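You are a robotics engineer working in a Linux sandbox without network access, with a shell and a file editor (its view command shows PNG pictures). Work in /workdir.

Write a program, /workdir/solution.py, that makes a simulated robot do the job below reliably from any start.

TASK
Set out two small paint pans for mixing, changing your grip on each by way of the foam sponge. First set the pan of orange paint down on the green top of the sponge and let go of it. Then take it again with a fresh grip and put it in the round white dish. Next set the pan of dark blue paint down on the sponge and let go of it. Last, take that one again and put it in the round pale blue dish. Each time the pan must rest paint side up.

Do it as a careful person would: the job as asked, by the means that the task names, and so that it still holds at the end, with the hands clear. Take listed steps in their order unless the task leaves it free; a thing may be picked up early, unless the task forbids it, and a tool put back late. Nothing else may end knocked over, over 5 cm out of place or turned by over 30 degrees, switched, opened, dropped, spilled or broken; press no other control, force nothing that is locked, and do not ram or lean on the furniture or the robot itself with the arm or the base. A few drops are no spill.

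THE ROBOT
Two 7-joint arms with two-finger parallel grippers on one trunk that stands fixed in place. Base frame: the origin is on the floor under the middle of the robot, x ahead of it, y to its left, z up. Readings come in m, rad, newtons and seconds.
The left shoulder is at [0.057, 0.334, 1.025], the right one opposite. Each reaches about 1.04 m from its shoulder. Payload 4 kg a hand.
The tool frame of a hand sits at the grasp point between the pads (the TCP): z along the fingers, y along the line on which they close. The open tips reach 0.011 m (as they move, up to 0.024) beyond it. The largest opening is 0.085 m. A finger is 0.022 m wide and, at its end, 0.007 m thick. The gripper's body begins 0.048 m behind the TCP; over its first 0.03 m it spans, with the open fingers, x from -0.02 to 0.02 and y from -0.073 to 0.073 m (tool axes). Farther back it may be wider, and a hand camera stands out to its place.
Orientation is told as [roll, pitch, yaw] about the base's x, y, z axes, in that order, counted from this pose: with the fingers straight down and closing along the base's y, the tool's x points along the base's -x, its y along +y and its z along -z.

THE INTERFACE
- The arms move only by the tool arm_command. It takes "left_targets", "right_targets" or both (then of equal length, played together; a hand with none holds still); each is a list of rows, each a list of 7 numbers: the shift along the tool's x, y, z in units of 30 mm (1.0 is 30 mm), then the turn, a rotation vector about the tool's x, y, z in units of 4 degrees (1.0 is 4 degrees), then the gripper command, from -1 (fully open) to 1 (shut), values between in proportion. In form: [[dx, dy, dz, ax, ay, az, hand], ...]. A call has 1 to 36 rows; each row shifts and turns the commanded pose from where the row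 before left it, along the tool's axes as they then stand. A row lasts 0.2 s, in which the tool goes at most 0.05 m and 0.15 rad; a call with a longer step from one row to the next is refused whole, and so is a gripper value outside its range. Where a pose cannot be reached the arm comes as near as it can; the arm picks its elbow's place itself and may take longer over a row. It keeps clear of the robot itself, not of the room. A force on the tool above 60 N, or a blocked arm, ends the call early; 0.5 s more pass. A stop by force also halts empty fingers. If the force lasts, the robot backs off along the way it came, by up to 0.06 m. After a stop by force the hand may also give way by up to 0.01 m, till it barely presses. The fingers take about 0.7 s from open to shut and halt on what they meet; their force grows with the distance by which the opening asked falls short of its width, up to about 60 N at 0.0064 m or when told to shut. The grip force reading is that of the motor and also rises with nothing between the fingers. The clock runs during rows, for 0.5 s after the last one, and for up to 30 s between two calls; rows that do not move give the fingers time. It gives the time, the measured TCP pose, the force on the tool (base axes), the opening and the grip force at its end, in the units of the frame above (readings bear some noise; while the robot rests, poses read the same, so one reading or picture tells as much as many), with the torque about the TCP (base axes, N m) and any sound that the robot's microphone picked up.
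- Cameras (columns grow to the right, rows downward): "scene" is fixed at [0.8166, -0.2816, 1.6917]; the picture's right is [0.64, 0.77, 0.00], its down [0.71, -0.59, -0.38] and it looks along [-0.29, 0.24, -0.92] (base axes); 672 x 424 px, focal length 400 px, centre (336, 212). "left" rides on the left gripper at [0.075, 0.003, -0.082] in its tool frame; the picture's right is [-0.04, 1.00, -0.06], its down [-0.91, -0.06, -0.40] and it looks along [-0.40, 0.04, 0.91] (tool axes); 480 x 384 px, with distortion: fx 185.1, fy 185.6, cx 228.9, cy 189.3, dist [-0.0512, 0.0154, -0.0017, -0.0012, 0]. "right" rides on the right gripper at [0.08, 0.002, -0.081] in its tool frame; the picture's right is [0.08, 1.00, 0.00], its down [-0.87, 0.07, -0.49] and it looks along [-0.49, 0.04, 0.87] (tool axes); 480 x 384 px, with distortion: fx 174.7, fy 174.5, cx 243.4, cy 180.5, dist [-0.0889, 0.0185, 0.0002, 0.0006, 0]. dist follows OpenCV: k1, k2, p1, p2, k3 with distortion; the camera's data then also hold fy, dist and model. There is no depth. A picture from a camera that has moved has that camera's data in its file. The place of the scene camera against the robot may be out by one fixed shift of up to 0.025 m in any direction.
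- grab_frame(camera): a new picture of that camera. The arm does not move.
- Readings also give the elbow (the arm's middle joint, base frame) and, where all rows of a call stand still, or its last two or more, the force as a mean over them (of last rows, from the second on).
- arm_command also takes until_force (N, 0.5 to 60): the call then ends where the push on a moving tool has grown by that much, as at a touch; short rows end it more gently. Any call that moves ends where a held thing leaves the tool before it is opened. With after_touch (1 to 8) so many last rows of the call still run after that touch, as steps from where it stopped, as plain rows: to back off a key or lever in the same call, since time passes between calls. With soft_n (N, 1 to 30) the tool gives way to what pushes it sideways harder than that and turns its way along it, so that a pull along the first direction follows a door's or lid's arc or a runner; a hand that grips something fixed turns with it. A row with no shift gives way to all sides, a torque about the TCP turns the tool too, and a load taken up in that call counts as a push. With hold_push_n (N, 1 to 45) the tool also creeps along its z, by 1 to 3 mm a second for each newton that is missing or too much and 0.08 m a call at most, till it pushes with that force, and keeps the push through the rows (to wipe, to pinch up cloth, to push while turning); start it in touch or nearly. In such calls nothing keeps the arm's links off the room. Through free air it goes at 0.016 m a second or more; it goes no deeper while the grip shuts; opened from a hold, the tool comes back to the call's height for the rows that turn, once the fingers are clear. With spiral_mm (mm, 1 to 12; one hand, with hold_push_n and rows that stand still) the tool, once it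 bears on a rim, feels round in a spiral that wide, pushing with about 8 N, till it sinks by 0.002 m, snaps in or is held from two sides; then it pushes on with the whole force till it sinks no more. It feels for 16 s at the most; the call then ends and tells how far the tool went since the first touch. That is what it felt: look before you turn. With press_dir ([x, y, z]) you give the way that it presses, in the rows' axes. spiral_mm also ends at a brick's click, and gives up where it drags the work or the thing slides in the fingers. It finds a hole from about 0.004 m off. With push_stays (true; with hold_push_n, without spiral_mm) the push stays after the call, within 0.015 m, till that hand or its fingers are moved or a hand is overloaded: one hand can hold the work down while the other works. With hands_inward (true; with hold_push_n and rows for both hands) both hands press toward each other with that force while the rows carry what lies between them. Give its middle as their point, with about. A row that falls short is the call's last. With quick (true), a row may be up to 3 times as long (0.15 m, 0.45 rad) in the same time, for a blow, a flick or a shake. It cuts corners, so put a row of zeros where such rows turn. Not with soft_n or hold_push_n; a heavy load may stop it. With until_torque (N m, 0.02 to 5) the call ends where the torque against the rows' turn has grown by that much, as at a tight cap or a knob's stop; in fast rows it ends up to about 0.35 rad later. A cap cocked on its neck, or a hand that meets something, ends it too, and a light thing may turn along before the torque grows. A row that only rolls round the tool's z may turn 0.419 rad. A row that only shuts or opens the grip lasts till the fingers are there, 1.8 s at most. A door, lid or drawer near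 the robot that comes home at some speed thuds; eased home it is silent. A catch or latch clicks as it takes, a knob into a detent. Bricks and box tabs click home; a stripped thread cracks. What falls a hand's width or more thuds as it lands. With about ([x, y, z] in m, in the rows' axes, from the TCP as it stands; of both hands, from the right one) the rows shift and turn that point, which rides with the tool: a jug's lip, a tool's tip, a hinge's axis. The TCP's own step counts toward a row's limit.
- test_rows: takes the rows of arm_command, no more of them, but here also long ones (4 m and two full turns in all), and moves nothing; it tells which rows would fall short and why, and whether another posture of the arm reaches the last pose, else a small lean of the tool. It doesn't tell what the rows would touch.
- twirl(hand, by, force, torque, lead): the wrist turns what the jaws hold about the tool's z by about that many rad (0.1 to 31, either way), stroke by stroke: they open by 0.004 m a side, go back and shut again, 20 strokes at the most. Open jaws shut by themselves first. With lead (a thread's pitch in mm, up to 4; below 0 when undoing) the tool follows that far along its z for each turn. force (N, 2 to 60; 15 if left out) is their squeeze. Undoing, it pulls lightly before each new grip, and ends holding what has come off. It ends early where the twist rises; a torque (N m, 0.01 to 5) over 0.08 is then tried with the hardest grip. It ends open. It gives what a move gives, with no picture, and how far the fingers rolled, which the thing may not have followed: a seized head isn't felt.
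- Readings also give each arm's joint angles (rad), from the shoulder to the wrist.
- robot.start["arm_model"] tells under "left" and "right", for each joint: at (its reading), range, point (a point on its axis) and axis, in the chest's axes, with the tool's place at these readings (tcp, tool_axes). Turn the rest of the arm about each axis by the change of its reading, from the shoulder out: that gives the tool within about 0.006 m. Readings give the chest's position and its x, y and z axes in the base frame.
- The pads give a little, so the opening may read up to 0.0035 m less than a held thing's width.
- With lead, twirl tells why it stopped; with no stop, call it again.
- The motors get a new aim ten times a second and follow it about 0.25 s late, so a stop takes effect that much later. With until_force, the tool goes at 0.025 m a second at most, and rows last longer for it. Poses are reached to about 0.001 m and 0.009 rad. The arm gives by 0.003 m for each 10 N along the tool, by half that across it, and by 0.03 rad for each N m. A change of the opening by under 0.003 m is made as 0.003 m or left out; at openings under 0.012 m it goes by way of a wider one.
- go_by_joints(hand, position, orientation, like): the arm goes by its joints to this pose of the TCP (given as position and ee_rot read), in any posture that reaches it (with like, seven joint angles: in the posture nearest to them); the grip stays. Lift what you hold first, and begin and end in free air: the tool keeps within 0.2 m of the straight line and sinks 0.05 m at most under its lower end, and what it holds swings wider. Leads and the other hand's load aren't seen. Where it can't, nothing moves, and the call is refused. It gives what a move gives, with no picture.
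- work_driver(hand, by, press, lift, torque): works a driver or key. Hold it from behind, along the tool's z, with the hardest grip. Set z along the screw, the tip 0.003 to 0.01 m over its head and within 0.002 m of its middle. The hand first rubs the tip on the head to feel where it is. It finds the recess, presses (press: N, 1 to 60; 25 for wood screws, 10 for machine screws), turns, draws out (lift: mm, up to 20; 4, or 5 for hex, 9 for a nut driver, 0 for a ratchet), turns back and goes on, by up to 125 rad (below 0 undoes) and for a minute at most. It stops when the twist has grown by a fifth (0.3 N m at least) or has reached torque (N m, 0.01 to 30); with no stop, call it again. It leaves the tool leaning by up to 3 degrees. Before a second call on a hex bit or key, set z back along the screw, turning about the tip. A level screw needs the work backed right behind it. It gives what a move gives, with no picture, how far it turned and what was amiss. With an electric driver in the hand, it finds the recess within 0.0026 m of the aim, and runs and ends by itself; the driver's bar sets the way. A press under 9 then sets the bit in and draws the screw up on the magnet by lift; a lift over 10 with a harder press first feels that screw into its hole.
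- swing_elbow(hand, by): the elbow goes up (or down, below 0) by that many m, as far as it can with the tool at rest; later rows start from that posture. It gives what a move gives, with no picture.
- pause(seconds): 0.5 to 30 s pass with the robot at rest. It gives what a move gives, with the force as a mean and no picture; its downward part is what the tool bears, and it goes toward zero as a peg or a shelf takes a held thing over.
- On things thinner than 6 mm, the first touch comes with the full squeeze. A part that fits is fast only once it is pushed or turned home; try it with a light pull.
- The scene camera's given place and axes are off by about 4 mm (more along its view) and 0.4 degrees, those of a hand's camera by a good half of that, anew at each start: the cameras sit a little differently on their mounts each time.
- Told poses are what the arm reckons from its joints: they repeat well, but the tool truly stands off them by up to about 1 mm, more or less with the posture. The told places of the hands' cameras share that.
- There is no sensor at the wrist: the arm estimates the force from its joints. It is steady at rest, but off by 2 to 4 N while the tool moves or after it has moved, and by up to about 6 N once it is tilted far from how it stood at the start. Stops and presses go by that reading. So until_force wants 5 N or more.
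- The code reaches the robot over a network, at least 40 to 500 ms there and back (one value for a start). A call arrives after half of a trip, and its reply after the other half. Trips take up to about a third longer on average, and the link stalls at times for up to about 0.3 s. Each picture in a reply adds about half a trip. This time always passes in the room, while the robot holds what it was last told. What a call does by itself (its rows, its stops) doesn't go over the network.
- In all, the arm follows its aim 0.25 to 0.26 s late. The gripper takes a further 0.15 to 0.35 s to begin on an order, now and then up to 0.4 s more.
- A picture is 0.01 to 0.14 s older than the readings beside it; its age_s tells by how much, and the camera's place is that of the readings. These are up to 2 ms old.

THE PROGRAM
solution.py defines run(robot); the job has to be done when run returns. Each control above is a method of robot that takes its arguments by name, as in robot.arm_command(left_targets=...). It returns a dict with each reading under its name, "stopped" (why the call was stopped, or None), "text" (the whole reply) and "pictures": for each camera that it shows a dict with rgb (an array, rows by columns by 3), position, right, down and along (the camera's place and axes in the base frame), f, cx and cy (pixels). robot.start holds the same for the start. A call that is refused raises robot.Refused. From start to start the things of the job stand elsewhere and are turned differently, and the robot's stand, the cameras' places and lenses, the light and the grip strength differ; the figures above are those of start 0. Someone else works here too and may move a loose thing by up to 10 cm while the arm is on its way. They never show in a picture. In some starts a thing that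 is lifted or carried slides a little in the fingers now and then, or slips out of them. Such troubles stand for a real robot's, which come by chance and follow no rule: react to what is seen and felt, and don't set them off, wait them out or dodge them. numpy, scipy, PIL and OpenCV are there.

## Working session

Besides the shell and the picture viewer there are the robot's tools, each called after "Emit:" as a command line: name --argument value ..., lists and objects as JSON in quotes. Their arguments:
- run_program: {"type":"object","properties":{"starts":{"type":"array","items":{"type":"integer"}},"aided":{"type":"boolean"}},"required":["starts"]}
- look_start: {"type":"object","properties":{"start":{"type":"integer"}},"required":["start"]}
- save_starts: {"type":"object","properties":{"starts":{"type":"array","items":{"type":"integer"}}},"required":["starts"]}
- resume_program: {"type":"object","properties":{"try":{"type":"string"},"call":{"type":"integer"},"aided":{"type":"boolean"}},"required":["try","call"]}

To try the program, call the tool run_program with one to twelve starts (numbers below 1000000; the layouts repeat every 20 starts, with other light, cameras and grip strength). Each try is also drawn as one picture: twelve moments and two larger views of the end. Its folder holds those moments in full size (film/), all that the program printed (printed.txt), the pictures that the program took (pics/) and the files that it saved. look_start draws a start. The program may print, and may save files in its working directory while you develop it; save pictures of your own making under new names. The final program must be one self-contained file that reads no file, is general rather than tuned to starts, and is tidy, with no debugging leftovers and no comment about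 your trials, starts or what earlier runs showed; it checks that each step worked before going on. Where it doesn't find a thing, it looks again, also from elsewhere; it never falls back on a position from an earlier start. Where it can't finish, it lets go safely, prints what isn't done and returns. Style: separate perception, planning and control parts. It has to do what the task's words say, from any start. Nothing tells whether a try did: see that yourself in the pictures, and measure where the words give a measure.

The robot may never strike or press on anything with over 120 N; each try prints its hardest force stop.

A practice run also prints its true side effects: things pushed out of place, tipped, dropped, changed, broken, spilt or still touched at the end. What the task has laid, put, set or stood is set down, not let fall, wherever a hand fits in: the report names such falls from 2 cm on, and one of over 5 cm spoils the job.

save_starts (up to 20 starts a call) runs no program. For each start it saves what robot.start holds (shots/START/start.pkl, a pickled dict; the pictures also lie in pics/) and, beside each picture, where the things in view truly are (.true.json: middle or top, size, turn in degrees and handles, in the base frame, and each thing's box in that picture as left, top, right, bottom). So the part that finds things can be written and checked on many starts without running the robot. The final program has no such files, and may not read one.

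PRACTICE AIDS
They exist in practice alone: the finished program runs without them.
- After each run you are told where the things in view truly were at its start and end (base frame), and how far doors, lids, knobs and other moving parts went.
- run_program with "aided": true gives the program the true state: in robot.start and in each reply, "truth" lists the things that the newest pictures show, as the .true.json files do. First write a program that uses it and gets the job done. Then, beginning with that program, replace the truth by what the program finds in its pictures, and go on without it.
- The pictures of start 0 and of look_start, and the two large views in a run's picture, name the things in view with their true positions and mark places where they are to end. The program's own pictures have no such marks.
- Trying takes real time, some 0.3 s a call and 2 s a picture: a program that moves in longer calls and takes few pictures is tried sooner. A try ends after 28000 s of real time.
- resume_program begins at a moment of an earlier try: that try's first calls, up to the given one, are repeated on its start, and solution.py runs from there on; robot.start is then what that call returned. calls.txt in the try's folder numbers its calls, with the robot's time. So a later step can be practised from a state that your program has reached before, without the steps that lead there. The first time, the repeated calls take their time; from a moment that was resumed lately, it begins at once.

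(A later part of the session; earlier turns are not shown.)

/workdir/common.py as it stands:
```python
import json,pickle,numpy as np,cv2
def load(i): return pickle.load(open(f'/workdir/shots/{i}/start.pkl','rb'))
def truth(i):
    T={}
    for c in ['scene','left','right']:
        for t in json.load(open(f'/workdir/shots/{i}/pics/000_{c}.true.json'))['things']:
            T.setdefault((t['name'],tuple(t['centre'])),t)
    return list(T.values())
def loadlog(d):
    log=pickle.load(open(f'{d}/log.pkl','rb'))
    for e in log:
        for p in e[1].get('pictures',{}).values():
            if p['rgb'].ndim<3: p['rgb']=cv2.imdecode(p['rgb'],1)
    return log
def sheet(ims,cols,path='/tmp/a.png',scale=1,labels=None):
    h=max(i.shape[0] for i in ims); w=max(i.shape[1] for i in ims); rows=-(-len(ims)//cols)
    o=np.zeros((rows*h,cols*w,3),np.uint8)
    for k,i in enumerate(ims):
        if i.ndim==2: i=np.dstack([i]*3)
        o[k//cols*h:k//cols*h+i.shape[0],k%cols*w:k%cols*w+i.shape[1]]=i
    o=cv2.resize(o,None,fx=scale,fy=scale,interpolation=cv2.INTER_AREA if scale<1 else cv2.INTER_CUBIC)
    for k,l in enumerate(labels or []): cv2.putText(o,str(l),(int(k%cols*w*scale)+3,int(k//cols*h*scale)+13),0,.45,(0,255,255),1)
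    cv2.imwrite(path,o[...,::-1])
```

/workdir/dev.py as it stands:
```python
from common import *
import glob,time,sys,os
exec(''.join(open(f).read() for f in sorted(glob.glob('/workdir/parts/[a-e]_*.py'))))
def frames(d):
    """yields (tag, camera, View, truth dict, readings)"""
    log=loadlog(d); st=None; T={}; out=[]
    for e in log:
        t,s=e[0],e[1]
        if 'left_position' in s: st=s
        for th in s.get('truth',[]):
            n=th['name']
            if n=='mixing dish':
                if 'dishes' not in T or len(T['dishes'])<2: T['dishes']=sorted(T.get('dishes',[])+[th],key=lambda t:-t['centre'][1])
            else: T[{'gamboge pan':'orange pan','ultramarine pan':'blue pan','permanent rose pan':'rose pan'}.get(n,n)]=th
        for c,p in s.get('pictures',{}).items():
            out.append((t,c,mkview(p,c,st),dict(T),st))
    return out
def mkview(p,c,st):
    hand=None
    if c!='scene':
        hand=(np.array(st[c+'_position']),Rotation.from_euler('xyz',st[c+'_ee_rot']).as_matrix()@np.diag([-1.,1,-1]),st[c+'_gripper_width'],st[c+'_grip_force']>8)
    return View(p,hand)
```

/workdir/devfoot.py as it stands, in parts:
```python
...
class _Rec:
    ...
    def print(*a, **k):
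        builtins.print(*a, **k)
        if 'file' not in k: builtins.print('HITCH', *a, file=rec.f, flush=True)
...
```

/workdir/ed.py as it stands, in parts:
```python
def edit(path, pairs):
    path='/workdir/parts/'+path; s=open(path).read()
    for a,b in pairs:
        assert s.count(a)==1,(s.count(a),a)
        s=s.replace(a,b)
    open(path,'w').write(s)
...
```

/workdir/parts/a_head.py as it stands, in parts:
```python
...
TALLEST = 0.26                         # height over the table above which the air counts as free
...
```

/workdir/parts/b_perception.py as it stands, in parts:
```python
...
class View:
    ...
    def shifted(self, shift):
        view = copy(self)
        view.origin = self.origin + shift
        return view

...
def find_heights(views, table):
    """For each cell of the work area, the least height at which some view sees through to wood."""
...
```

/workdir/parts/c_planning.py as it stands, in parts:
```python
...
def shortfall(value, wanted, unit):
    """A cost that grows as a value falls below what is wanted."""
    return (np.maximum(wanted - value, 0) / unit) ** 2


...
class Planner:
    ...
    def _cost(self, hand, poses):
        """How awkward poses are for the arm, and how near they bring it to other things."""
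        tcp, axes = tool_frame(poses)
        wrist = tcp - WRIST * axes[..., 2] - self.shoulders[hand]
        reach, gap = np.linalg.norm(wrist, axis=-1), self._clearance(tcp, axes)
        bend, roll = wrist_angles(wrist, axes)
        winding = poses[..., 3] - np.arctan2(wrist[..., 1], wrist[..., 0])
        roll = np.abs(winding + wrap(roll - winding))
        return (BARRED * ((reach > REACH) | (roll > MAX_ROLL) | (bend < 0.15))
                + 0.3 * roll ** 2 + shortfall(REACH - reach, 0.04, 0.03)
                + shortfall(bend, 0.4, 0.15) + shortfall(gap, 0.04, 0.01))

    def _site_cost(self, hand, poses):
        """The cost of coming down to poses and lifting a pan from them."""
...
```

```bash
cd /workdir; cat parts/d_control.py parts/e_job.py
```

```text
# ----------------------------------------------------------------------------------------------
# Control
# ----------------------------------------------------------------------------------------------

FAST, CARRY, SLOW, FEEL = 0.035, 0.02, 0.012, 0.0013  # distances per row
TURN_PER_ROW = 0.13
MAX_ROWS = 36
TOUCH_FORCE = 6.0


class Arms:
    """Moves the hands through poses, works their fingers and takes pictures."""

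    def __init__(self, robot):
        self.robot, self.readings = robot, robot.start
        self.openings = dict.fromkeys(HANDS, MAX_OPENING)
        self.holding = dict.fromkeys(HANDS, False)
        self.shoulders, self.headings = {}, {}
        for hand in HANDS:
            model = robot.start["arm_model"][hand]
            self.shoulders[hand] = np.add(model["point"][1], robot.start["chest position"])
            # Headings are counted so that going to 0 unwinds the last joint.
            self.headings[hand] = model["at"][6] * np.sign(model["axis"][6][2])

    def frame(self, hand):
        turn = Rotation.from_euler("xyz", self.readings[f"{hand}_ee_rot"]).as_matrix()
        return np.array(self.readings[f"{hand}_position"]), turn @ np.diag([-1.0, 1.0, -1.0])

    def pose(self, hand):
        tcp, axes = self.frame(hand)
        last = self.headings[hand]
        heading = last + wrap(np.arctan2(axes[0, 1], -axes[1, 1]) - last)
        lean = np.arctan2(axes[2, 0], -axes[2, 2])
        return np.r_[tcp - tool_frame([0, 0, 0, heading, lean])[0], heading, lean]

    def width(self, hand):
        return self.readings[f"{hand}_gripper_width"]

    def view(self, camera, picture):
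        if camera not in HANDS:
            return View(picture)
        return View(picture, (*self.frame(camera), self.width(camera), self.holding[camera]))

    def look(self, camera):
        return self.view(camera, self.robot.grab_frame(camera=camera)["pictures"][camera])

    def _steps(self, hand, way, speed):
        steps = [self.pose(hand)]
        for pose in way:
            change = pose - steps[-1]
            count = max(np.linalg.norm(change[:3]) / speed,
                        np.linalg.norm(change[3:]) / TURN_PER_ROW)
            steps.extend(np.linspace(steps[-1], pose, int(np.ceil(count - 1e-6)) + 1)[1:])
        return steps[1:] or steps

    def _row(self, hand, shift=(0, 0, 0), turn=(0, 0, 0)):
        fingers = 1 - 2 * self.openings[hand] / MAX_OPENING
        return np.r_[np.divide(shift, 0.03), np.degrees(turn) / 4, fingers].tolist()

    def _rows(self, hand, steps):
        tcp, axes = self.frame(hand)
        rows = []
        for next_tcp, next_axes in map(tool_frame, steps):
            rows.append(self._row(hand, axes.T @ (next_tcp - tcp),
                                  Rotation.from_matrix(axes.T @ next_axes).as_rotvec()))
            tcp, axes = next_tcp, next_axes
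        return rows

    def _command(self, **arguments):
        """Sends rows. The grip force may read 0 in a hold, so that lasts till the fingers move."""
        widths = {hand: self.width(hand) for hand in HANDS}
        self.readings = self.robot.arm_command(**arguments)
        for hand in HANDS:
            pressing = (self.readings[f"{hand}_grip_force"] > 6
                        and self.width(hand) > self.openings[hand] + 0.0005)
            unmoved = abs(self.width(hand) - widths[hand]) < 0.0007
            self.holding[hand] = pressing or (self.holding[hand] and unmoved)

    def _play(self, ways, speed, **options):
        """Takes each hand through its poses. Returns why the robot stopped early, or None."""
        steps = {hand: self._steps(hand, way, speed) for hand, way in ways.items()}
        count = max(map(len, steps.values()))
        for first in range(0, count, MAX_ROWS):
            parts = {hand: (own + own[-1:] * count)[first:min(first + MAX_ROWS, count)]
                     for hand, own in steps.items()}
            rows = {f"{hand}_targets": self._rows(hand, part) for hand, part in parts.items()}
            self._command(**rows, **options)
            for hand, part in parts.items():
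                passed = np.array(part)[:, 3]
                self.headings[hand] = (passed.min() + passed.max()) / 2
                self.headings[hand] = self.pose(hand)[3]
            if self.readings["stopped"]:
                return self.readings["stopped"]
            for hand, part in parts.items():
                if np.any(np.abs(self.pose(hand) - part[-1]) > [0.01, 0.01, 0.01, 0.08, 0.08]):
                    raise Hitch(f"the {hand} hand fell short of its pose")
        return None

    def move(self, ways, speed):
        stopped = self._play(ways, speed)
        if stopped:
            raise Hitch(stopped)

    def lower(self, hand, pose):
        """Goes slowly to a pose. Returns whether the hand met something on the way."""
        return self._play({hand: [pose]}, FEEL, until_force=TOUCH_FORCE) is not None

    def touch_down(self, hand, pose):
        """Goes down toward a pose till it bears on something hard, twice at the same height."""
        height = np.inf
        for _ in range(6):
            if not self.lower(hand, pose):
                break
            if height - self.pose(hand)[2] < 0.0015:
                return
            height = self.pose(hand)[2]
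        raise Hitch("no firm ground was felt")

    def tip_height(self, hand):
        pose = self.pose(hand)
        return pose[2] + (TIP - tip_reach(self.width(hand))) * np.cos(pose[4])

    def set_opening(self, hand, opening):
        self.openings[hand] = opening
        self._command(**{f"{hand}_targets": [self._row(hand)]})

    def grasp(self, hand, span):
        """Shuts the fingers gently on a thing of about that span. Returns whether they hold it."""
        for squeeze in (0.0035, 0.0065, 0.0095):
            self.set_opening(hand, max(span - squeeze, 0.003))
            if self.holding[hand]:
                return self.width(hand) < span + 0.005
        return False


# ----------------------------------------------------------------------------------------------
# The job
# ----------------------------------------------------------------------------------------------

ATTEMPTS = 10  # for each step


class Job:
    """Does the steps in their order, checks each, and tries again where one goes wrong."""

    def __init__(self, robot):
        self.arms = Arms(robot)
        self.start_views = {camera: self.arms.view(camera, picture)
                            for camera, picture in robot.start["pictures"].items()}
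        table = min(self.arms.pose(hand)[2] for hand in HANDS) - 0.2
        sponge = find_sponge(list(self.start_views.values()), table + SPONGE_SIZE[2])
        self.layout = Layout(table if sponge is None else sponge.z - SPONGE_SIZE[2])
        self.hand = HANDS[0]
        self.taken_from = None
        self.tried_grips = []  # since the last one that held
        self.open_steps = [(pan, goal) for pan, dish in STEPS for goal in ("sponge", dish)]

    def do(self):
        self.survey(SUPPORTS + tuple(pan for pan, _ in STEPS))
        for pan, dish in STEPS:
            grip = self.bring(pan, "sponge", then=dish)
            self.bring(pan, dish, former=grip)
        for _ in range(3):
            self.park(self.hand)
            self.find(DISHES + tuple(pan for pan, _ in STEPS))
            self.open_steps = [step for step in STEPS if not self.rests(*step)]
            if not self.open_steps:
                return
            self.bring(*self.open_steps[0])

    def planner(self):
        return Planner(self.layout, self.arms.shoulders, self.tried_grips)

    def rests(self, name, support):
        """Whether a pan was last seen paint side up and well within a support."""
        things = self.layout.things
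        return self.layout.upright[name] and things[support].outside(things[name].xy) < -0.015

    def look(self, camera):
        view = self.arms.look(camera)
        return view if camera in HANDS else view.shifted(self.layout.scene_shift)

    def survey(self, names):
        """Looks over the whole table, from one lookout after another, till the things are found."""
        earlier, self.start_views = self.start_views, {}
        hand_views, scene_views = [], [earlier.pop("scene")] if earlier else []
        self.arms.openings = dict.fromkeys(HANDS, MAX_OPENING)
        for lookout in LOOKOUTS:
            try:
                self.arms.move({hand: self.route(hand, station(hand, lookout, self.layout.table))
                                for hand in HANDS}, FAST)
            except Hitch as hitch:
                print(f"On the way to a lookout: {hitch}")
            hand_views += [self.arms.look(hand) for hand in HANDS]
            scene_views.append(self.arms.look("scene"))
            missing = set(names) - self.layout.survey(hand_views, scene_views, earlier.values())
            if not missing:
                return
        raise Failure("not found: " + ", ".join(sorted(missing)))

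    def spot(self, names):
        """Looks for things with one camera after another. Returns those that none of them shows."""
        for camera in (self.hand, "scene", HANDS[self.hand == HANDS[0]]):
            if names:
                view = self.look(camera)
                names = [name for name in names if not self.layout.track(view, name)]
        return names

    def find(self, names):
        missing = self.spot(names)
        if missing:
            self.survey(missing)

    def route(self, hand, pose):
        """The way to a pose. Till the table has been seen, the hand first takes that height."""
        here = self.arms.pose(hand)
        if self.layout.heights is None:
            return [np.r_[here[:2], pose[2], (here[3:] + pose[3:]) / 2], pose]
        return self.planner().route(hand, here, pose, self.arms.holding[hand])

    def travel(self, hand, pose):
        self.arms.move({hand: self.route(hand, pose)}, CARRY if self.arms.holding[hand] else FAST)

    def park(self, hand):
        pose = station(hand, PARK, self.layout.table)
        if np.linalg.norm((self.arms.pose(hand) - pose)[:3]) > 0.03:
            self.travel(hand, pose)

    def approach(self, hand, pose, opening):
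        """Takes a hand to a pose, with the other one out of its way."""
        self.park(HANDS[hand == HANDS[0]])
        self.hand = hand
        self.arms.openings[hand] = opening
        self.travel(hand, pose)

    def bring(self, name, goal, former=None, then=None):
        """Sets a pan down on a goal and lets go of it. Returns the grip that did it."""
        for attempt in range(ATTEMPTS):
            try:
                if attempt:
                    self.let_go()
                    self.find(SUPPORTS + (name,))
                self.set_upright(name)
                grip = self.choose_grip(name, goal, former, then)
                self.take(name, grip)
                self.set_down(name, self.carry(name, grip, goal))
                self.find([goal, name])
                self.set_upright(name)
                if not self.rests(name, goal):
                    raise Hitch(f"the {name} does not rest on the {goal}")
                self.open_steps = [step for step in self.open_steps if step != (name, goal)]
                return grip
            except Hitch as hitch:
                print(f"Bringing the {name} to the {goal}: {hitch}")
        raise Failure(f"the {name} did not get to the {goal} in {ATTEMPTS} attempts")

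    def choose_grip(self, name, goal, former, then):
        """The grip for a step. Where no one hand can do it, the pan changes hands on the sponge."""
        grip = self.planner().grip(name, goal, former, then)
        if grip is None and goal != "sponge":
            grip = self.planner().grip(name, goal, self.bring(name, "sponge", then=goal))
        if grip is None:
            self.layout.disprove(name)
            raise Hitch(f"no hand reaches both the {name} and the {goal}")
        return grip

    def aim(self, name, grip):
        """Looks at the pan from close by. Returns the pose for gripping it, if it is in place.

        A pan that was missed here before, and then found again, is only hidden from this side.
        """
        before, view = self.layout.things[name], self.look(self.hand)
        if not self.layout.track(view, name) and not self.layout.doubts(name, before):
            self.layout.disprove(name)
            raise Hitch(f"the {name} is not where it was seen")
        pan = self.layout.things[name]
        if pan.gap(before) > 0.015 or abs(wrap(pan.yaw - before.yaw, np.pi)) > 0.3:
            self.tried_grips.clear()
            raise Hitch(f"the {name} lies otherwise than it was seen")
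        return grip.pose(pan)

    def take(self, name, grip):
        """Grips a pan that lies paint side up, correcting the aim as the hand comes down."""
        arms, things, hand = self.arms, self.layout.things, grip.hand
        self.tried_grips.append(grip)
        self.approach(hand, drawn_back(grip.pose(things[name]), HOVER),
                      grip.span(things[name]) + SPARE)
        arms.move({hand: [raised(self.aim(name, grip), 0.028)]}, CARRY)
        pose = self.aim(name, grip)
        arms.openings[hand] = grip.span(things[name]) + grip.spare
        self.straddle(pose)
        arms.move({hand: [self.aim(name, grip)]}, SLOW / 3)
        self.seize(name, grip.span(things[name]))

    def straddle(self, pose):
        """Brings the open fingers down around a pan. On the table they feel for its height."""
        arms, layout, hand = self.arms, self.layout, self.hand
        arms.move({hand: [raised(pose, 0.022)]}, SLOW)
        support = layout.support(pose)
        if support in DISHES and layout.inland(layout.things[support].xy) < 0.025:
            raise Failure(f"the {support} stands too near the edge to reach into it")
        if support == "sponge" or (support in DISHES and layout.table_felt):
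            arms.lower(hand, raised(pose, 0.0015 * (support in DISHES)))
            return
        arms.touch_down(hand, raised(pose, -0.022))
        error = arms.tip_height(hand) - layout.level(support)
        if layout.table_felt and error > 0.005:
            raise Hitch(f"the {hand} hand met something on its way down")
        if support == "table":
            layout.set_table(layout.table + error)
        arms.move({hand: [raised(pose, error + 0.001)]}, SLOW)

    def seize(self, name, span):
        self.taken_from = name, self.arms.pose(self.hand)
        if not self.arms.grasp(self.hand, span):
            raise Hitch(f"the fingers did not get the {name}")
        self.tried_grips.clear()

    def look_at(self, pan, side=None):
        self.approach(*self.planner().viewpoint(pan.xy, self.hand, side), MAX_OPENING)
        return self.look(self.hand)

    def set_upright(self, name):
        """In any doubt, looks straight down on a pan, and turns it till its paint side is up."""
        layout = self.layout
        for _ in range(ATTEMPTS):
            if layout.upright[name]:
                return
            try:
                view = self.look_at(layout.things[name])
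                if not (layout.track(view, name) or layout.track_tipped(view, name)):
                    raise Hitch(f"the {name} is not where it was seen")
            except Hitch:
                layout.disprove(name)
                raise
            pan = layout.things[name]
            if not layout.upright[name] and np.linalg.norm(pan.xy - view.origin[:2]) < 0.012:
                self.turn_over(name, *self.judge_turn(pan, view))
        raise Hitch(f"the {name} does not come to lie paint side up")

    def judge_turn(self, pan, view):
        """The headings of a tipped pan's sides that may come up, and by how much less than a
        quarter turn will still do."""
        if paint_share(view, pan) > 0.3:
            return [], 0.0  # It leans on something, and falls flat once it stands free.
        if pan.width > (PAN_SIZE[1] + PAN_SIZE[2]) / 2:
            return pan.flanks(), 0.25
        return [max(pan.flanks(), key=lambda side: self.paint_toward(pan, side))], 0.6

    def paint_toward(self, pan, side):
        """How much paint a pan shows toward a heading; a middle value if that cannot be seen."""
        try:
            return paint_share(self.look_at(pan, side), pan, side)
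        except Hitch:
            return 0.45

    def turn_over(self, name, risers, slack):
        grip, start, end = self.planner().turn(name, risers, slack)
        hand, span = grip.hand, grip.span(self.layout.things[name])
        self.tried_grips.append(grip)
        self.approach(hand, drawn_back(start, HOVER), span + grip.spare)
        self.arms.move({hand: [raised(start, 0.04)]}, CARRY)
        self.straddle(start)
        self.seize(name, span)
        unturned = np.r_[end[:4], start[4]]
        self.carry_to(name, unturned)
        self.arms.move({hand: [raised(unturned, 0.02), raised(end, 0.02)]}, SLOW)
        self.set_down(name, end)

    def carry_to(self, name, pose):
        """Lifts the held pan just clear of the sponge and the dishes, and takes it over a pose."""
        here, height = self.arms.pose(self.hand), self.planner().carry_height
        try:
            if here[2] < height - 0.005:
                self.arms.move({self.hand: [raised(here, height - here[2])]}, SLOW)
            if self.arms.holding[self.hand]:
                self.travel(self.hand, raised(pose, height - pose[2]))
        finally:
            self.layout.carried(name, self.arms.pose(self.hand))
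        if not self.arms.holding[self.hand]:
            raise Hitch(f"the {name} has slipped out")

    def carry(self, name, grip, goal):
        """Takes the held pan over the goal, also if that is moved. Returns the pose to land in."""
        for _ in range(4):
            before = self.layout.things[goal]
            self.carry_to(name, self.planner().landing(grip, goal))
            if self.spot([goal]):
                raise Hitch(f"the {goal} is not where it was seen")
            if self.layout.things[goal].gap(before) < 0.012:
                return self.planner().landing(grip, goal)
        raise Hitch(f"the {goal} does not stay in one place")

    def set_down(self, name, pose):
        """Lowers the held pan, by touch except on the soft sponge, lets go and draws back."""
        arms, hand = self.arms, self.hand
        arms.move({hand: [np.r_[pose[:2], arms.pose(hand)[2], pose[3:]], raised(pose, 0.01)]}, SLOW)
        if self.layout.support(pose) == "sponge":
            arms.lower(hand, pose)
        else:
            arms.touch_down(hand, raised(pose, -0.012))
        if not arms.holding[hand]:
            raise Hitch(f"the {name} has slipped out")
        self.release()

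    def release(self):
        arms, hand = self.arms, self.hand
        arms.set_opening(hand, min(arms.width(hand) + RELEASE, MAX_OPENING))
        self.draw_back()

    def draw_back(self):
        pose = self.arms.pose(self.hand)
        rise = self.layout.table + HOVER - pose[2]
        if rise > 0.02:
            self.arms.move({self.hand: [raised(pose, 0.02), drawn_back(pose, rise)]}, CARRY)

    def let_go(self):
        """Puts a held pan back where it was taken, and brings the hand clear of the table."""
        if not self.arms.holding[self.hand]:
            return self.draw_back()
        name, pose = self.taken_from
        if np.linalg.norm((self.arms.pose(self.hand) - pose)[:3]) < 0.005:
            return self.release()
        try:
            self.carry_to(name, pose)
            self.set_down(name, pose)
        except Hitch:
            if self.arms.holding[self.hand]:
                pose = self.arms.pose(self.hand)
                self.arms.lower(self.hand, raised(pose, self.layout.table - pose[2]))
            self.release()


def run(robot):
    job = Job(robot)
    for part in (job.do, job.let_go, lambda: job.park(job.hand)):
        try:
            part()
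        except (Failure, Hitch, robot.Refused) as trouble:
            print(f"Stopped: {trouble}")
    for pan, goal in job.open_steps:
        print(f"Not done: setting the {pan} down on the {goal}")
```

```bash
cd /workdir; awk '$1>=183 && $1<=203 || /HITCH/' runs/022_start41/out.txt | cut -c1-260 | tail -50; cat devfault.py; cat show.py; cat summ.py
```

```text
HITCH FAULT: table
HITCH Bringing the orange pan to the sponge: rig
HITCH FAULT: sponge
HITCH Bringing the orange pan to the sponge: rig
HITCH FAULT: sponge
HITCH Bringing the orange pan to the sponge: rig
HITCH Bringing the orange pan to the sponge: the orange pan is not where it was seen
HITCH FAULT: near
HITCH Bringing the orange pan to the sponge: rig
HITCH FAULT: near
HITCH Bringing the orange pan to the sponge: rig
HITCH FAULT: near
HITCH Bringing the orange pan to the sponge: rig
183 pic look_at<paint_toward<<lambda><judge_turn<set_upright left
184 travel<approach<turn_over<set_upright l t 332.2 n 8 [0.623 0.236 0.908] h75 l53 F1 w 0.0531 gf0   
185 turn_over<set_upright l t 333.8 n 5 [0.644 0.314 0.85 ] h75 l53 F1 w 0.0531 gf0   
186 straddle<turn_over<set_upright l t 334.7 n 2 [0.644 0.312 0.832] h75 l53 F2 w 0.0531 gf0   
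187 straddle<turn_over<set_upright l t 340.1 n 34 [0.645 0.314 0.806] h75 l53 F0 w 0.0531 gf0 row 24 (left hand): the force on the tool ch  
188 straddle<turn_over<set_upright l t 341.6 n 15 [0.645 0.313 0.806] h75 l53 F1 w 0.0531 gf0 row 5 (left hand): the force on the tool cha  
189 straddle<turn_over<set_upright l t 342.3 n 1 [0.644 0.313 0.811] h75 l53 F3 w 0.0531 gf0   
190 seize<turn_over<set_upright l t 343.5 n 1 [0.644 0.313 0.811] h75 l53 F2 w 0.0313 gf18   [('gamb', [0.648, 0.323, 0.795], 80.0, 90)]
191 carry_to<turn_over<set_upright l t 344.8 n 4 [0.644 0.313 0.853] h75 l53 F4 w 0.0313 gf19   [('gamb', [0.647, 0.324, 0.837], 75.0, 90)]
192 travel<carry_to<turn_over<set_upright l t 345.7 n 1 [0.658 0.31  0.853] h75 l53 F3 w 0.0313 gf19   [('gamb', [0.661, 0.32, 0.837], 46.0, 89)]
193 turn_over<set_upright l t 349.2 n 14 [0.662 0.329 0.832] h75 l-31 F3 w 0.0313 gf18   [('gamb', [0.659, 0.314, 0.819], 75.0, 6)]
194 set_down<turn_over<set_upright l t 350.1 n 2 [0.661 0.323 0.825] h74 l-32 F6 w 0.0313 gf18   [('gamb', [0.658, 0.309, 0.812], 74.0, 5)]
195 set_down<turn_over<set_upright l t 351.9 n 19 [0.661 0.324 0.82 ] h75 l-32 F2 w 0.0313 gf18 row 6 (left hand): the force on the tool cha  [('gamb', [0.658, 0.31, 0.807], 75.0, 5)]
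196 set_down<turn_over<set_upright l t 353.4 n 15 [0.662 0.324 0.818] h75 l-32 F3 w 0.0313 gf18 row 5 (left hand): the force on the tool cha  [('gamb', [0.659, 0.31, 0.805], 75.0, 4)]
197 set_down<turn_over<set_upright l t 355.8 n 14 [0.662 0.326 0.811] h75 l-33 F5 w 0.0313 gf18 row 9 (left hand): the force on the tool cha  [('gamb', [0.658, 0.311, 0.798], 75.0, 4)]
198 set_down<turn_over<set_upright l t 357.3 n 8 [0.662 0.326 0.811] h75 l-32 F4 w 0.0313 gf18 row 5 (left hand): the force on the tool cha  [('gamb', [0.658, 0.311, 0.798], 75.0, 5)]
199 release<set_down<turn_over<set_upright l t 358.5 n 1 [0.662 0.326 0.811] h75 l-32 F4 w 0.0432 gf0   [('gamb', [0.658, 0.314, 0.79], 85.0, 0)]
200 draw_back<release<set_down<turn_over<set_upright l t 360.2 n 6 [0.676 0.377 0.911] h75 l-32 F2 w 0.0432 gf0   
201 travel<approach<look_at<set_upright l t 362.5 n 8 [0.623 0.281 0.912] h45 l15 F3 w 0.0851 gf0   
202 pic look_at<set_upright left
203 travel<approach<take l t 365.4 n 8 [0.657 0.318 0.91 ] h-5 l-0 F2 w 0.0391 gf0   
HITCH FAULT: dish
HITCH Bringing the orange pan to the white dish: rig
HITCH FAULT: dish
HITCH Bringing the orange pan to the white dish: rig


_rng = np.random.default_rng()
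_budget = dict(FAULTS)
_carry = Job.carry
def _fcarry(self, name, grip, goal):
    """Test rig: lets the held pan fall, tilted, somewhere on the table, the sponge or in a dish."""
    a, L, hand, P = self.arms, self.layout, self.hand, self.planner()
    kinds = [k for k, n in _budget.items() if n > 0 and (k != 'dish' or goal in DISHES)]
    if kinds and _rng.random() < .8:
        kind = _rng.choice(kinds); here = a.pose(hand)
        for _ in range(200):
            g = L.things['sponge' if kind == 'sponge' else goal]
            xy = g.xy + _rng.uniform(-1, 1, 2) * {'dish': .02, 'sponge': .02, 'table': .14, 'near': .07}[kind]
            if kind == 'table' and (L.inland(xy) < .09 or xy[0] > .78 or min(L.things[n].outside(xy) for n in SUPPORTS) < .03): continue
            if kind == 'near' and (L.inland(xy) < .07 or abs(g.outside(xy) - .004) > .012 or xy[0] < g.x - .01): continue
            lean = grip.lean if kind == 'near' or _rng.random() < .15 else (1.1 if grip.lean < .4 else -.6)
            pose = np.r_[xy, P.carry_height - .008 * (kind == 'dish'), _rng.choice(HEADINGS), lean]; flat = np.r_[pose[:4], grip.lean]
            if P._cost(hand, np.array([pose, flat])).max() > 4 or P._room(name, pose[None], np.array([.04]))[0] < .006: continue
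            _budget[kind] -= 1
            self.carry_to(name, flat); a.move({hand: [pose]}, SLOW)
            print('FAULT:', kind)
            a.set_opening(hand, a.width(hand) + .008)
            a.move({hand: [raised(pose, .01), raised(flat, .01)]}, SLOW)
            raise Hitch('rig')
    return _carry(self, name, grip, goal)
Job.carry = _fcarry
ATTEMPTS = 10 + sum(FAULTS.values())
from dev import *
def show(d,idx,xy=None,z=None,half=50,scale=3,cols=4):
    log=loadlog(d); ims=[]; st=None
    for i,e in enumerate(log):
        if 'left_position' in e[1]: st=e[1]
        if i in idx:
            for c,p in e[1]['pictures'].items():
                im=p['rgb']
                if xy is not None:
                    v=View(p); u=v.project(np.r_[xy,z]).round().astype(int)
                    im=np.pad(im,((half*3,)*2,(half*3,)*2,(0,0)))[u[1]+2*half:u[1]+4*half,u[0]+2*half:u[0]+4*half]
                ims.append(im)
    sheet(ims,cols,scale=scale,labels=idx)
import sys,glob,pickle,numpy as np,os
from dev import HAND_BALLS,Rotation
for d in sorted(sum([glob.glob(f'runs/{a}*') for a in sys.argv[1:]],[])):
    pr=[l.split(': ',1)[-1].replace('the ','')[:60] for l in open(d+'/printed.txt').read().strip().split('\n') if l]
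    if not os.path.exists(d+'/log.pkl'): print(d[5:],pr); continue
    log=pickle.load(open(d+'/log.pkl','rb')); T={}; tilt=0; gaps=[]; gf=[]; cl=(1,''); jm=9; moved=[]; first={}
    for e in log:
        for t in e[1].get('truth',[]):
            if t['name'] in('kitchen roll','measuring jug','brush pot'): T.setdefault(t['name'],t)
    prev=None
    for i,e in enumerate(log):
        tag,st=e[:2]; old=dict(T)
        for t in st.get('truth',[]):
            T[t['name']]=t
            if t['name'] in('gamboge pan','ultramarine pan'): tilt=max(tilt,t['tilt'])
            elif t['name']!='mixing dish':
                f=first.setdefault(t['name'],t)
                if np.linalg.norm(np.subtract(f['centre'],t['centre']))>.004: moved.append((i,t['name'])); first[t['name']]=t
        if 'left_position' not in st: continue
        for h in('left','right'):
            R=Rotation.from_euler('xyz',st[h+'_ee_rot']).as_matrix()@np.diag([-1.,1,-1]); c=st[h+'_position']+HAND_BALLS[:,:3]@R.T
            rng=np.array(log[0][1]['arm_model'][h]['range']); q=np.array(st[h+'_joint angles'])
            if i: jm=min(jm,(q-rng[:,0]).min(),(rng[:,1]-q).min())
            for n,r in [('kitchen roll',.056),('measuring jug',.06),('brush pot',.04)]:
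                if n in T:
                    t=T[n]; top=t.get('top_z') or t['foot_top_z'][1]
                    cl=min(cl,((np.hypot(np.maximum(0,np.linalg.norm(c[:,:2]-t['centre'][:2],axis=-1)-r),np.maximum(0,c[:,2]-top))-HAND_BALLS[:,3]).min(),n[-4:]))
            if prev and prev[h+'_grip_force']>6 and st[h+'_grip_force']<6 and 'release' in tag:
                gf.append(round(prev[h+'_grip_force']))
                if 'sponge' in T:
                    n=min(['gamboge pan','ultramarine pan'],key=lambda n:np.linalg.norm(np.subtract(T[n]['centre'],st[h+'_position'])))
                    gaps.append(round(1e3*(old[n]['centre'][2]-T[n]['centre'][2])))
        prev=st
    print(d[5:],'tilt',tilt,'drop',gaps,'gf',gf,'clear %.0f%s'%(1e3*cl[0],cl[1]),'jm %.2f'%jm,moved or '',pr or '')
```

```bash
cd /workdir; cat dev.py devfoot.py; grep -n "SURVEY\|pic survey" runs/022_start41/out.txt | cut -c1-200 | head -30; python3 -c "
from dev import *
log=loadlog('runs/022_start41')
for t in log[0][1]['truth']: print(t)
"; ls runs/022_start41 runs/022_start41/pics | head -40
```

```text
from common import *
import glob,time,sys,os
exec(''.join(open(f).read() for f in sorted(glob.glob('/workdir/parts/[a-e]_*.py'))))
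def frames(d):
    """yields (tag, camera, View, truth dict, readings)"""
    log=loadlog(d); st=None; T={}; out=[]
    for e in log:
        t,s=e[0],e[1]
        if 'left_position' in s: st=s
        for th in s.get('truth',[]):
            n=th['name']
            if n=='mixing dish':
                if 'dishes' not in T or len(T['dishes'])<2: T['dishes']=sorted(T.get('dishes',[])+[th],key=lambda t:-t['centre'][1])
            else: T[{'gamboge pan':'orange pan','ultramarine pan':'blue pan','permanent rose pan':'rose pan'}.get(n,n)]=th
        for c,p in s.get('pictures',{}).items():
            out.append((t,c,mkview(p,c,st),dict(T),st))
    return out
def mkview(p,c,st):
    hand=None
    if c!='scene':
        hand=(np.array(st[c+'_position']),Rotation.from_euler('xyz',st[c+'_ee_rot']).as_matrix()@np.diag([-1.,1,-1]),st[c+'_gripper_width'],st[c+'_grip_force']>8)
    return View(p,hand)


import pickle as _pickle, time as _time, traceback as _tb, sys as _sys
_run = run
class _Rec:
    def __init__(s, r):
        s._r = r; s.start = r.start; s.Refused = r.Refused; s.log = [('start', r.start)]; s.f = open('out.txt', 'w'); s.last = None
    def say(s, *a): print(*a, file=s.f, flush=True)
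    def _tag(s):
        fr = _sys._getframe(2); names = []; job = None
        while fr:
            if isinstance(fr.f_locals.get('self'), Job): names.append(fr.f_code.co_name); job = fr.f_locals['self']
            fr = fr.f_back
        return '<'.join(n for n in names if n not in ('look', 'do', 'bring') and n[0] != '_'), job
    def _truth(s, st):
        r = [(t['name'][:4], t['centre'], t['yaw'], t['tilt']) for t in st.get('truth', []) if t['name'] in ('gamboge pan', 'ultramarine pan')]
        new = [q for q in r if q not in (s.last or [])]; s.last = r or s.last
        return new
    def arm_command(s, **k):
        st = s._r.arm_command(**k); tag, job = s._tag(); s.log.append((tag, st))
        for h in HANDS:
            if h + '_targets' in k:
                e = st[h + '_ee_rot']
                s.say(len(s.log) - 1, tag, h[0], 't', st['t'], 'n', len(k[h + '_targets']), np.round(st[h + '_position'], 3), 'h%.0f l%.0f' % (np.degrees(wrap(e[2] - np.pi)), np.degrees(e[1])), 'F%.0f' % np.linalg.norm(st[h + '_ft_force']), 'w', st[h + '_gripper_width'], 'gf%.0f' % st[h + '_grip_force'], (st['stopped'] or '')[11:55], [l for l in st['text'].split('\n') if 'reach' in l] or '', s._truth(st) or '')
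        return st
    def grab_frame(s, camera):
        st = s._r.grab_frame(camera=camera); tag, job = s._tag()
        s.log.append(('pic %s %s' % (tag, camera), st, dict(table=job.layout.table, edge=job.layout.edge, shift=job.layout.scene_shift, things={n: vars(f) for n, f in job.layout.things.items()})))
        s.say(len(s.log) - 1, 'pic', tag, camera)
        return st
    def __getattr__(s, n): return getattr(s._r, n)
def run(robot):
    rec = _Rec(robot)
    global print
    import builtins
    def print(*a, **k):
        builtins.print(*a, **k)
        if 'file' not in k: builtins.print('HITCH', *a, file=rec.f, flush=True)
    fm = lambda f: np.round([f.x, f.y, f.z, f.yaw, f.length, f.width], 4).tolist()
    po = lambda p: (np.round(p[:3], 3).tolist(), np.degrees(p[3:]).round().tolist())
    hooks = [(Layout, 'track', lambda s, a, r: ('     track', a[1], r and fm(s.things[a[1]]))),
             (Layout, 'track_tipped', lambda s, a, r: ('     TIPPED', a[1], r and fm(s.things[a[1]]))),
             (Layout, 'set_table', lambda s, a, r: ('     table %.4f' % s.table,)),
             (Job, 'judge_turn', lambda s, a, r: ('JUDGE', r)),
             (Planner, 'turn', lambda s, a, r: ('TURN', r[0].hand, 'endwise' if r[0].endwise else 'sides', r[0].spare, r[0].offset, po(r[1]), po(r[2]))),
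             (Planner, 'grip', lambda s, a, g: ('PLAN', a[:2], g and (g.hand, 'endwise' if g.endwise else 'sides', np.degrees([g.heading, g.end_heading, g.lean]).round().tolist(), g.spare, g.offset))),
             (Layout, 'survey', lambda s, a, r: ('SURVEY %.4f' % s.table, s.upright, {n: fm(s.things[n])[:2] for n in r}))]
    olds = [getattr(c, n) for c, n, _ in hooks]
    for (c, n, say), old in zip(hooks, olds):
        def _new(self_, *a, old=old, say=say):
            r = old(self_, *a); rec.say(*say(self_, a, r)); return r
        setattr(c, n, _new)
    try: _run(rec)
    finally:
        for (c, n, _), old in zip(hooks, olds): setattr(c, n, old)
        for e in rec.log:
            for p in e[1]['pictures'].values(): p['rgb'] = cv2.imencode('.png', p['rgb'])[1]
        _pickle.dump(rec.log, open('log.pkl', 'wb'))
3:2 pic survey left
4:3 pic survey right
5:4 pic survey scene
6:SURVEY 0.7792 {'orange pan': True, 'blue pan': True, 'rose pan': True} {'blue dish': [0.7866, -0.3273], 'rose pan': [0.7597, 0.2035], 'white dish': [0.6856, -0.092], 'sponge': [0.6133, 0.1301], 'blu
147:84 pic survey<find left
148:85 pic survey<find right
149:86 pic survey<find scene
150:SURVEY 0.7850 {'orange pan': False, 'blue pan': True, 'rose pan': True} {'blue dish': [0.7846, -0.3262], 'rose pan': [0.7598, 0.2032], 'white dish': [0.6839, -0.0869], 'sponge': [0.6127, 0.1295], 
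250:151 pic survey<find left
251:152 pic survey<find right
252:153 pic survey<find scene
253:SURVEY 0.7850 {'orange pan': False, 'blue pan': True, 'rose pan': True} {'blue dish': [0.7848, -0.3263], 'rose pan': [0.7598, 0.2032], 'white dish': [0.6861, -0.0877], 'sponge': [0.6137, 0.1296], 
{'name': 'gamboge pan', 'centre': [0.653, 0.305, 0.79], 'size': [0.02, 0.031, 0.01], 'yaw': -108.0, 'tilt': 0, 'foot_top_z': [0.785, 0.795]}
{'name': 'sponge', 'centre': [0.612, 0.126, 0.802], 'corners': [[0.653, 0.088, 0.788], [0.631, 0.178, 0.788], [0.57, 0.163, 0.803], [0.593, 0.073, 0.815]], 'top_z': 0.818}
{'name': 'mixing dish', 'centre': [0.683, -0.097, 0.797], 'size': [0.094, 0.091, 0.024], 'yaw': 173.0, 'tilt': 0, 'foot_top_z': [0.785, 0.809]}
{'name': 'ultramarine pan', 'centre': [0.681, 0.361, 0.79], 'size': [0.02, 0.031, 0.01], 'yaw': -34.0, 'tilt': 0, 'foot_top_z': [0.785, 0.795]}
{'name': 'mixing dish', 'centre': [0.786, -0.328, 0.797], 'size': [0.094, 0.091, 0.024], 'yaw': -87.0, 'tilt': 0, 'foot_top_z': [0.785, 0.809]}
{'name': 'measuring jug', 'centre': [0.676, 0.55, 0.86], 'size': [0.169, 0.117, 0.151], 'yaw': -91.0, 'tilt': 0, 'foot_top_z': [0.785, 0.936], 'handles': [[0.675, 0.471, 0.868]]}
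{'name': 'permanent rose pan', 'centre': [0.757, 0.197, 0.79], 'size': [0.02, 0.031, 0.01], 'yaw': -27.0, 'tilt': 0, 'foot_top_z': [0.785, 0.795]}
{'name': 'paint drawer', 'centre': [0.753, -0.272, 0.69], 'handles': [[0.543, -0.272, 0.705]], 'moves': 'slides', 'axis': [-1.0, 0.0, 0.0], 'now': 0.0, 'shut_open': [0.0, 0.343]}
runs/022_start41:
calls.txt
film
film.png
log.pkl
out.txt
pics
printed.txt
solution.py

runs/022_start41/pics:
000_left.json
000_left.png
000_right.json
000_right.png
000_scene.json
000_scene.png
003_left.json
003_left.png
004_right.json
004_right.png
005_scene.json
005_scene.png
009_left.json
009_left.png
011_left.json
011_left.png
018_left.json
018_left.png
029_left.json
029_left.png
030_scene.json
030_scene.png
032_left.json
032_left.png
035_left.json
035_left.png
041_left.json
041_left.png
052_left.json
```

```bash
cd /workdir; cat common.py; cat > t21.py <<'E'
from dev import *
d=sys.argv[1]; idx=eval(sys.argv[2])
log=loadlog(d); st=None; V=[]
for i,e in enumerate(log):
    if 'left_position' in e[1]: st=e[1]
    if i in idx:
        for c,p in e[1]['pictures'].items(): V.append((c,mkview(p,c,st)))
info=next(e[2] for e in log[max(idx)+1:] if len(e)>2)
views=[v if c!='scene' else v.shifted(info['shift']) for c,v in V]
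H=find_heights(views,info['table'])
im=cv2.applyColorMap((H/TALLEST*255).astype(np.uint8),cv2.COLORMAP_JET)[::-1,::-1,::-1]
im=cv2.resize(im,None,fx=5,fy=5,interpolation=cv2.INTER_NEAREST)
for t in log[0][1]['truth']:
    for p in [t['centre']]+t.get('handles',[]):
        cv2.circle(im,(int((0.7-p[1])*500),int((0.98-p[0])*500)),3,(255,255,255),-1)
sheet([v.rgb.astype(np.uint8) for v in views]+[im],2,scale=1)
E
python3 t21.py runs/022_start41 "[151,152,153]"
```

```text
import json,pickle,numpy as np,cv2
def load(i): return pickle.load(open(f'/workdir/shots/{i}/start.pkl','rb'))
def truth(i):
    T={}
    for c in ['scene','left','right']:
        for t in json.load(open(f'/workdir/shots/{i}/pics/000_{c}.true.json'))['things']:
            T.setdefault((t['name'],tuple(t['centre'])),t)
    return list(T.values())
def loadlog(d):
    log=pickle.load(open(f'{d}/log.pkl','rb'))
    for e in log:
        for p in e[1].get('pictures',{}).values():
            if p['rgb'].ndim<3: p['rgb']=cv2.imdecode(p['rgb'],1)
    return log
def sheet(ims,cols,path='/tmp/a.png',scale=1,labels=None):
    h=max(i.shape[0] for i in ims); w=max(i.shape[1] for i in ims); rows=-(-len(ims)//cols)
    o=np.zeros((rows*h,cols*w,3),np.uint8)
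    for k,i in enumerate(ims):
        if i.ndim==2: i=np.dstack([i]*3)
        o[k//cols*h:k//cols*h+i.shape[0],k%cols*w:k%cols*w+i.shape[1]]=i
    o=cv2.resize(o,None,fx=scale,fy=scale,interpolation=cv2.INTER_AREA if scale<1 else cv2.INTER_CUBIC)
    for k,l in enumerate(labels or []): cv2.putText(o,str(l),(int(k%cols*w*scale)+3,int(k//cols*h*scale)+13),0,.45,(0,255,255),1)
    cv2.imwrite(path,o[...,::-1])
```

View /tmp/a.png

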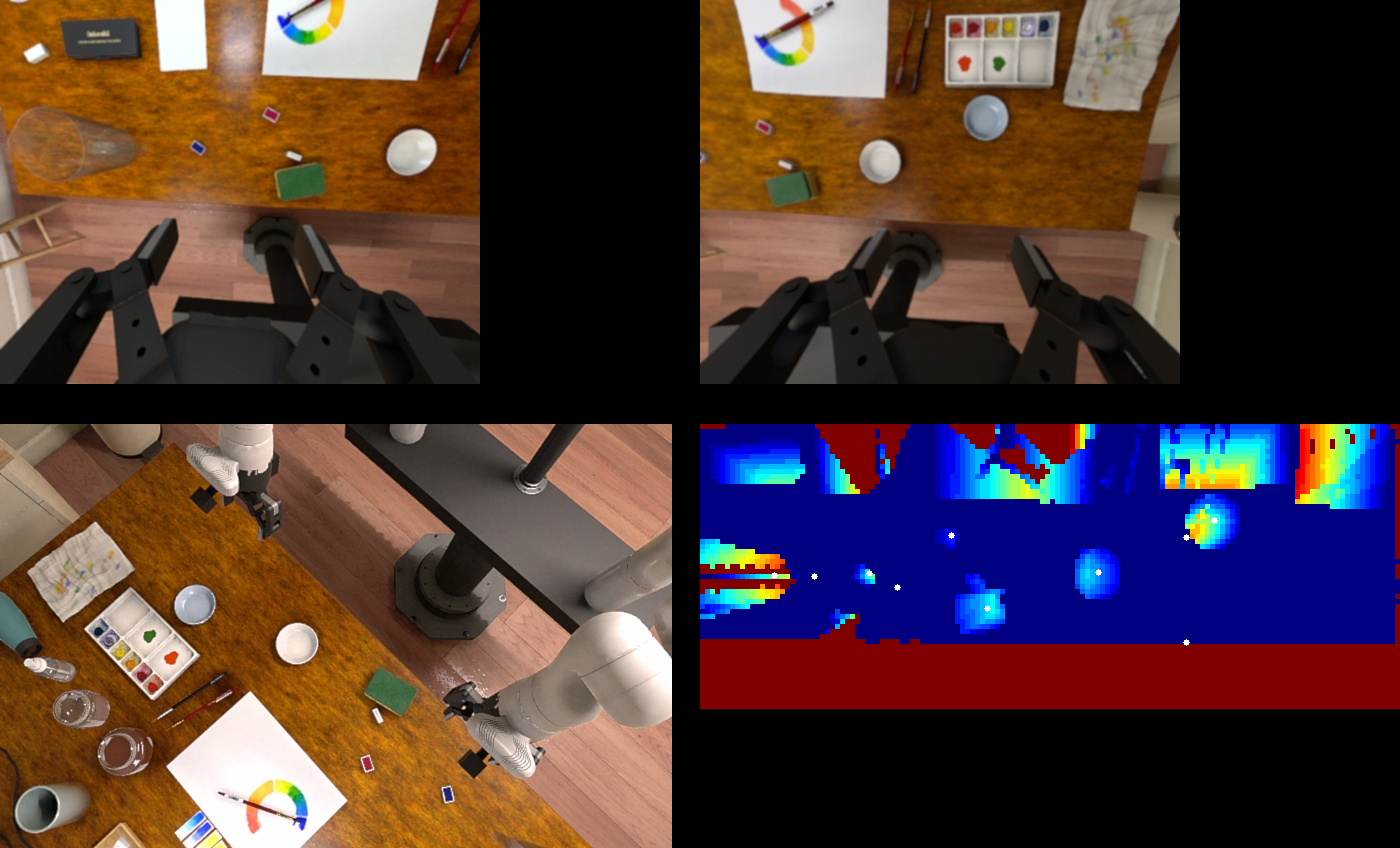

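```bash
cd /workdir; python3 - <<'E'
from dev import *
l=loadlog('runs/021_start39'); s=l[0][1]
print(s['arm_model']['left']['at'], s['left_joint angles'], s['arm_model']['left']['axis'][6], s['left_ee_rot'])
l=loadlog('runs/022_start41'); s=l[0][1]
print(s['arm_model']['left']['at'], s['left_joint angles'], s['arm_model']['left']['axis'][6], s['left_ee_rot'])
E
cat ed.py build.sh
```

```text
[0.4475, 0.57823, 0.74229, 1.46049, -0.39968, 1.25611, -2.80474] [0.176, 1.239, -0.325, 0.347, 0.164, 1.566, 1.545] [0.0017, -0.0004, -1.0] [-0.002, 0.143, 1.313]
[-0.61523, 0.4496, -1.05645, 1.63241, 0.40317, 1.29852, 2.62899] [-0.616, 0.45, -1.056, 1.632, 0.403, 1.299, 2.628] [-0.0002, -0.0004, -1.0] [0.0, 0.0, 0.004]

def edit(path, pairs):
    path='/workdir/parts/'+path; s=open(path).read()
    for a,b in pairs:
        assert s.count(a)==1,(s.count(a),a)
        s=s.replace(a,b)
    open(path,'w').write(s)
def between(path,a,b,new):
    path='/workdir/parts/'+path; s=open(path).read(); i=s.index(a); j=s.index(b,i) if b else len(s)
    open(path,'w').write(s[:i]+new+s[j:])
#!/bin/bash
cd /workdir; cat parts/[a-e]_*.py > solution.py
[ "$1" = dev ] && cat devfoot.py >> solution.py
[ -n "$2" ] && { echo "FAULTS = $2"; cat devfault.py; } >> solution.py
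python3 -c "import solution"; awk 'length>100{print FILENAME": "FNR}' parts/*.py; wc -l solution.py
```

```bash
cd /workdir; python3 - <<'E'
from ed import *
edit('d_control.py',[('''            self.headings[hand] = model["at"][6] * np.sign(model["axis"][6][2])
''','''            roll = robot.start[f"{hand}_joint angles"][6]
            self.headings[hand] = roll * np.sign(model["axis"][6][2])
''')])
edit('c_planning.py',[('''        """How awkward poses are for the arm, and how near they bring it to other things."""
''','''        """How awkward poses are for the arm, and how near they bring it to tall things. Clear
        things show smaller than they are, so a wide berth is preferred."""
'''),('''                + shortfall(bend, 0.4, 0.15) + shortfall(gap, 0.04, 0.01))
''','''                + shortfall(bend, 0.4, 0.15)
                + shortfall(gap, 0.04, 0.01) + shortfall(gap, 0.1, 0.035))
''')])
E
./build.sh dev
```

```text
1617 solution.py
```

Emit:
resume_program --try "020_start39" --call 47 --aided true

```text
start 39: the program ran to its end; ended at 399 s after 163 calls; force stops 0; side effects: none; picture: runs/023_start39/film.png
truly, at the start (base frame, m): gamboge pan middle [0.706, 0.176, 0.737], turned 12.0 degrees; sponge middle [0.697, 0.084, 0.748]; mixing dish middle [0.658, -0.051, 0.744], turned 108.0 degrees; ultramarine pan middle [0.733, 0.335, 0.737], turned -162.0 degrees; mixing dish middle [0.66, -0.221, 0.744], turned -134.0 degrees; kitchen roll middle [0.657, 0.472, 0.839], turned -172.0 degrees; permanent rose pan middle [0.767, 0.196, 0.737], turned -35.0 degrees; brush drawer middle [0.762, 0.393, 0.644], slid to 0.0 (shut 0.0, open 0.319); measuring jug middle [0.705, -0.456, 0.802], turned -5.0 degrees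; test paper middle [0.924, 0.379, 0.733], its own corners [[0.848, 0.423, 0.733], [0.854, 0.327, 0.733], [0.999, 0.336, 0.733], [0.993, 0.432, 0.733]], 100% lying open; paint tin lid middle [0.883, 0.539, 0.752], turned to -0.0 degrees (shut 0.0, open 180.0)
truly, at the end (base frame, m): gamboge pan middle [0.658, -0.051, 0.741], turned -135.0 degrees; sponge middle [0.697, 0.084, 0.748]; mixing dish middle [0.659, -0.052, 0.744], turned 108.0 degrees; ultramarine pan middle [0.66, -0.219, 0.741], turned -75.0 degrees; mixing dish middle [0.661, -0.221, 0.744], turned -134.0 degrees; kitchen roll middle [0.657, 0.472, 0.839], turned -172.0 degrees; measuring jug middle [0.705, -0.456, 0.802], turned -5.0 degrees
truly, parts that move: brush drawer slides from 0 (shut) to 319 (open) mm: 0 at the start, 0 to 0 on the way, 0 at the end; paint tin lid turns from 0 (shut) to 180 (open) degrees: -0 at the start, -0 to -0 on the way, -0 at the end; round paintbrush bristles turns from 0 (shut) to 55 (open) degrees: 0 at the start, 0 to 0 on the way, 0 at the end; paint drawer slides from 0 (shut) to 319 (open) mm: 0 at the start, 0 to 0 on the way, 0 at the end
Bringing the orange pan to the sponge: the left hand fell short of its pose
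Bringing the orange pan to the sponge: the orange pan is not where it was seen
```

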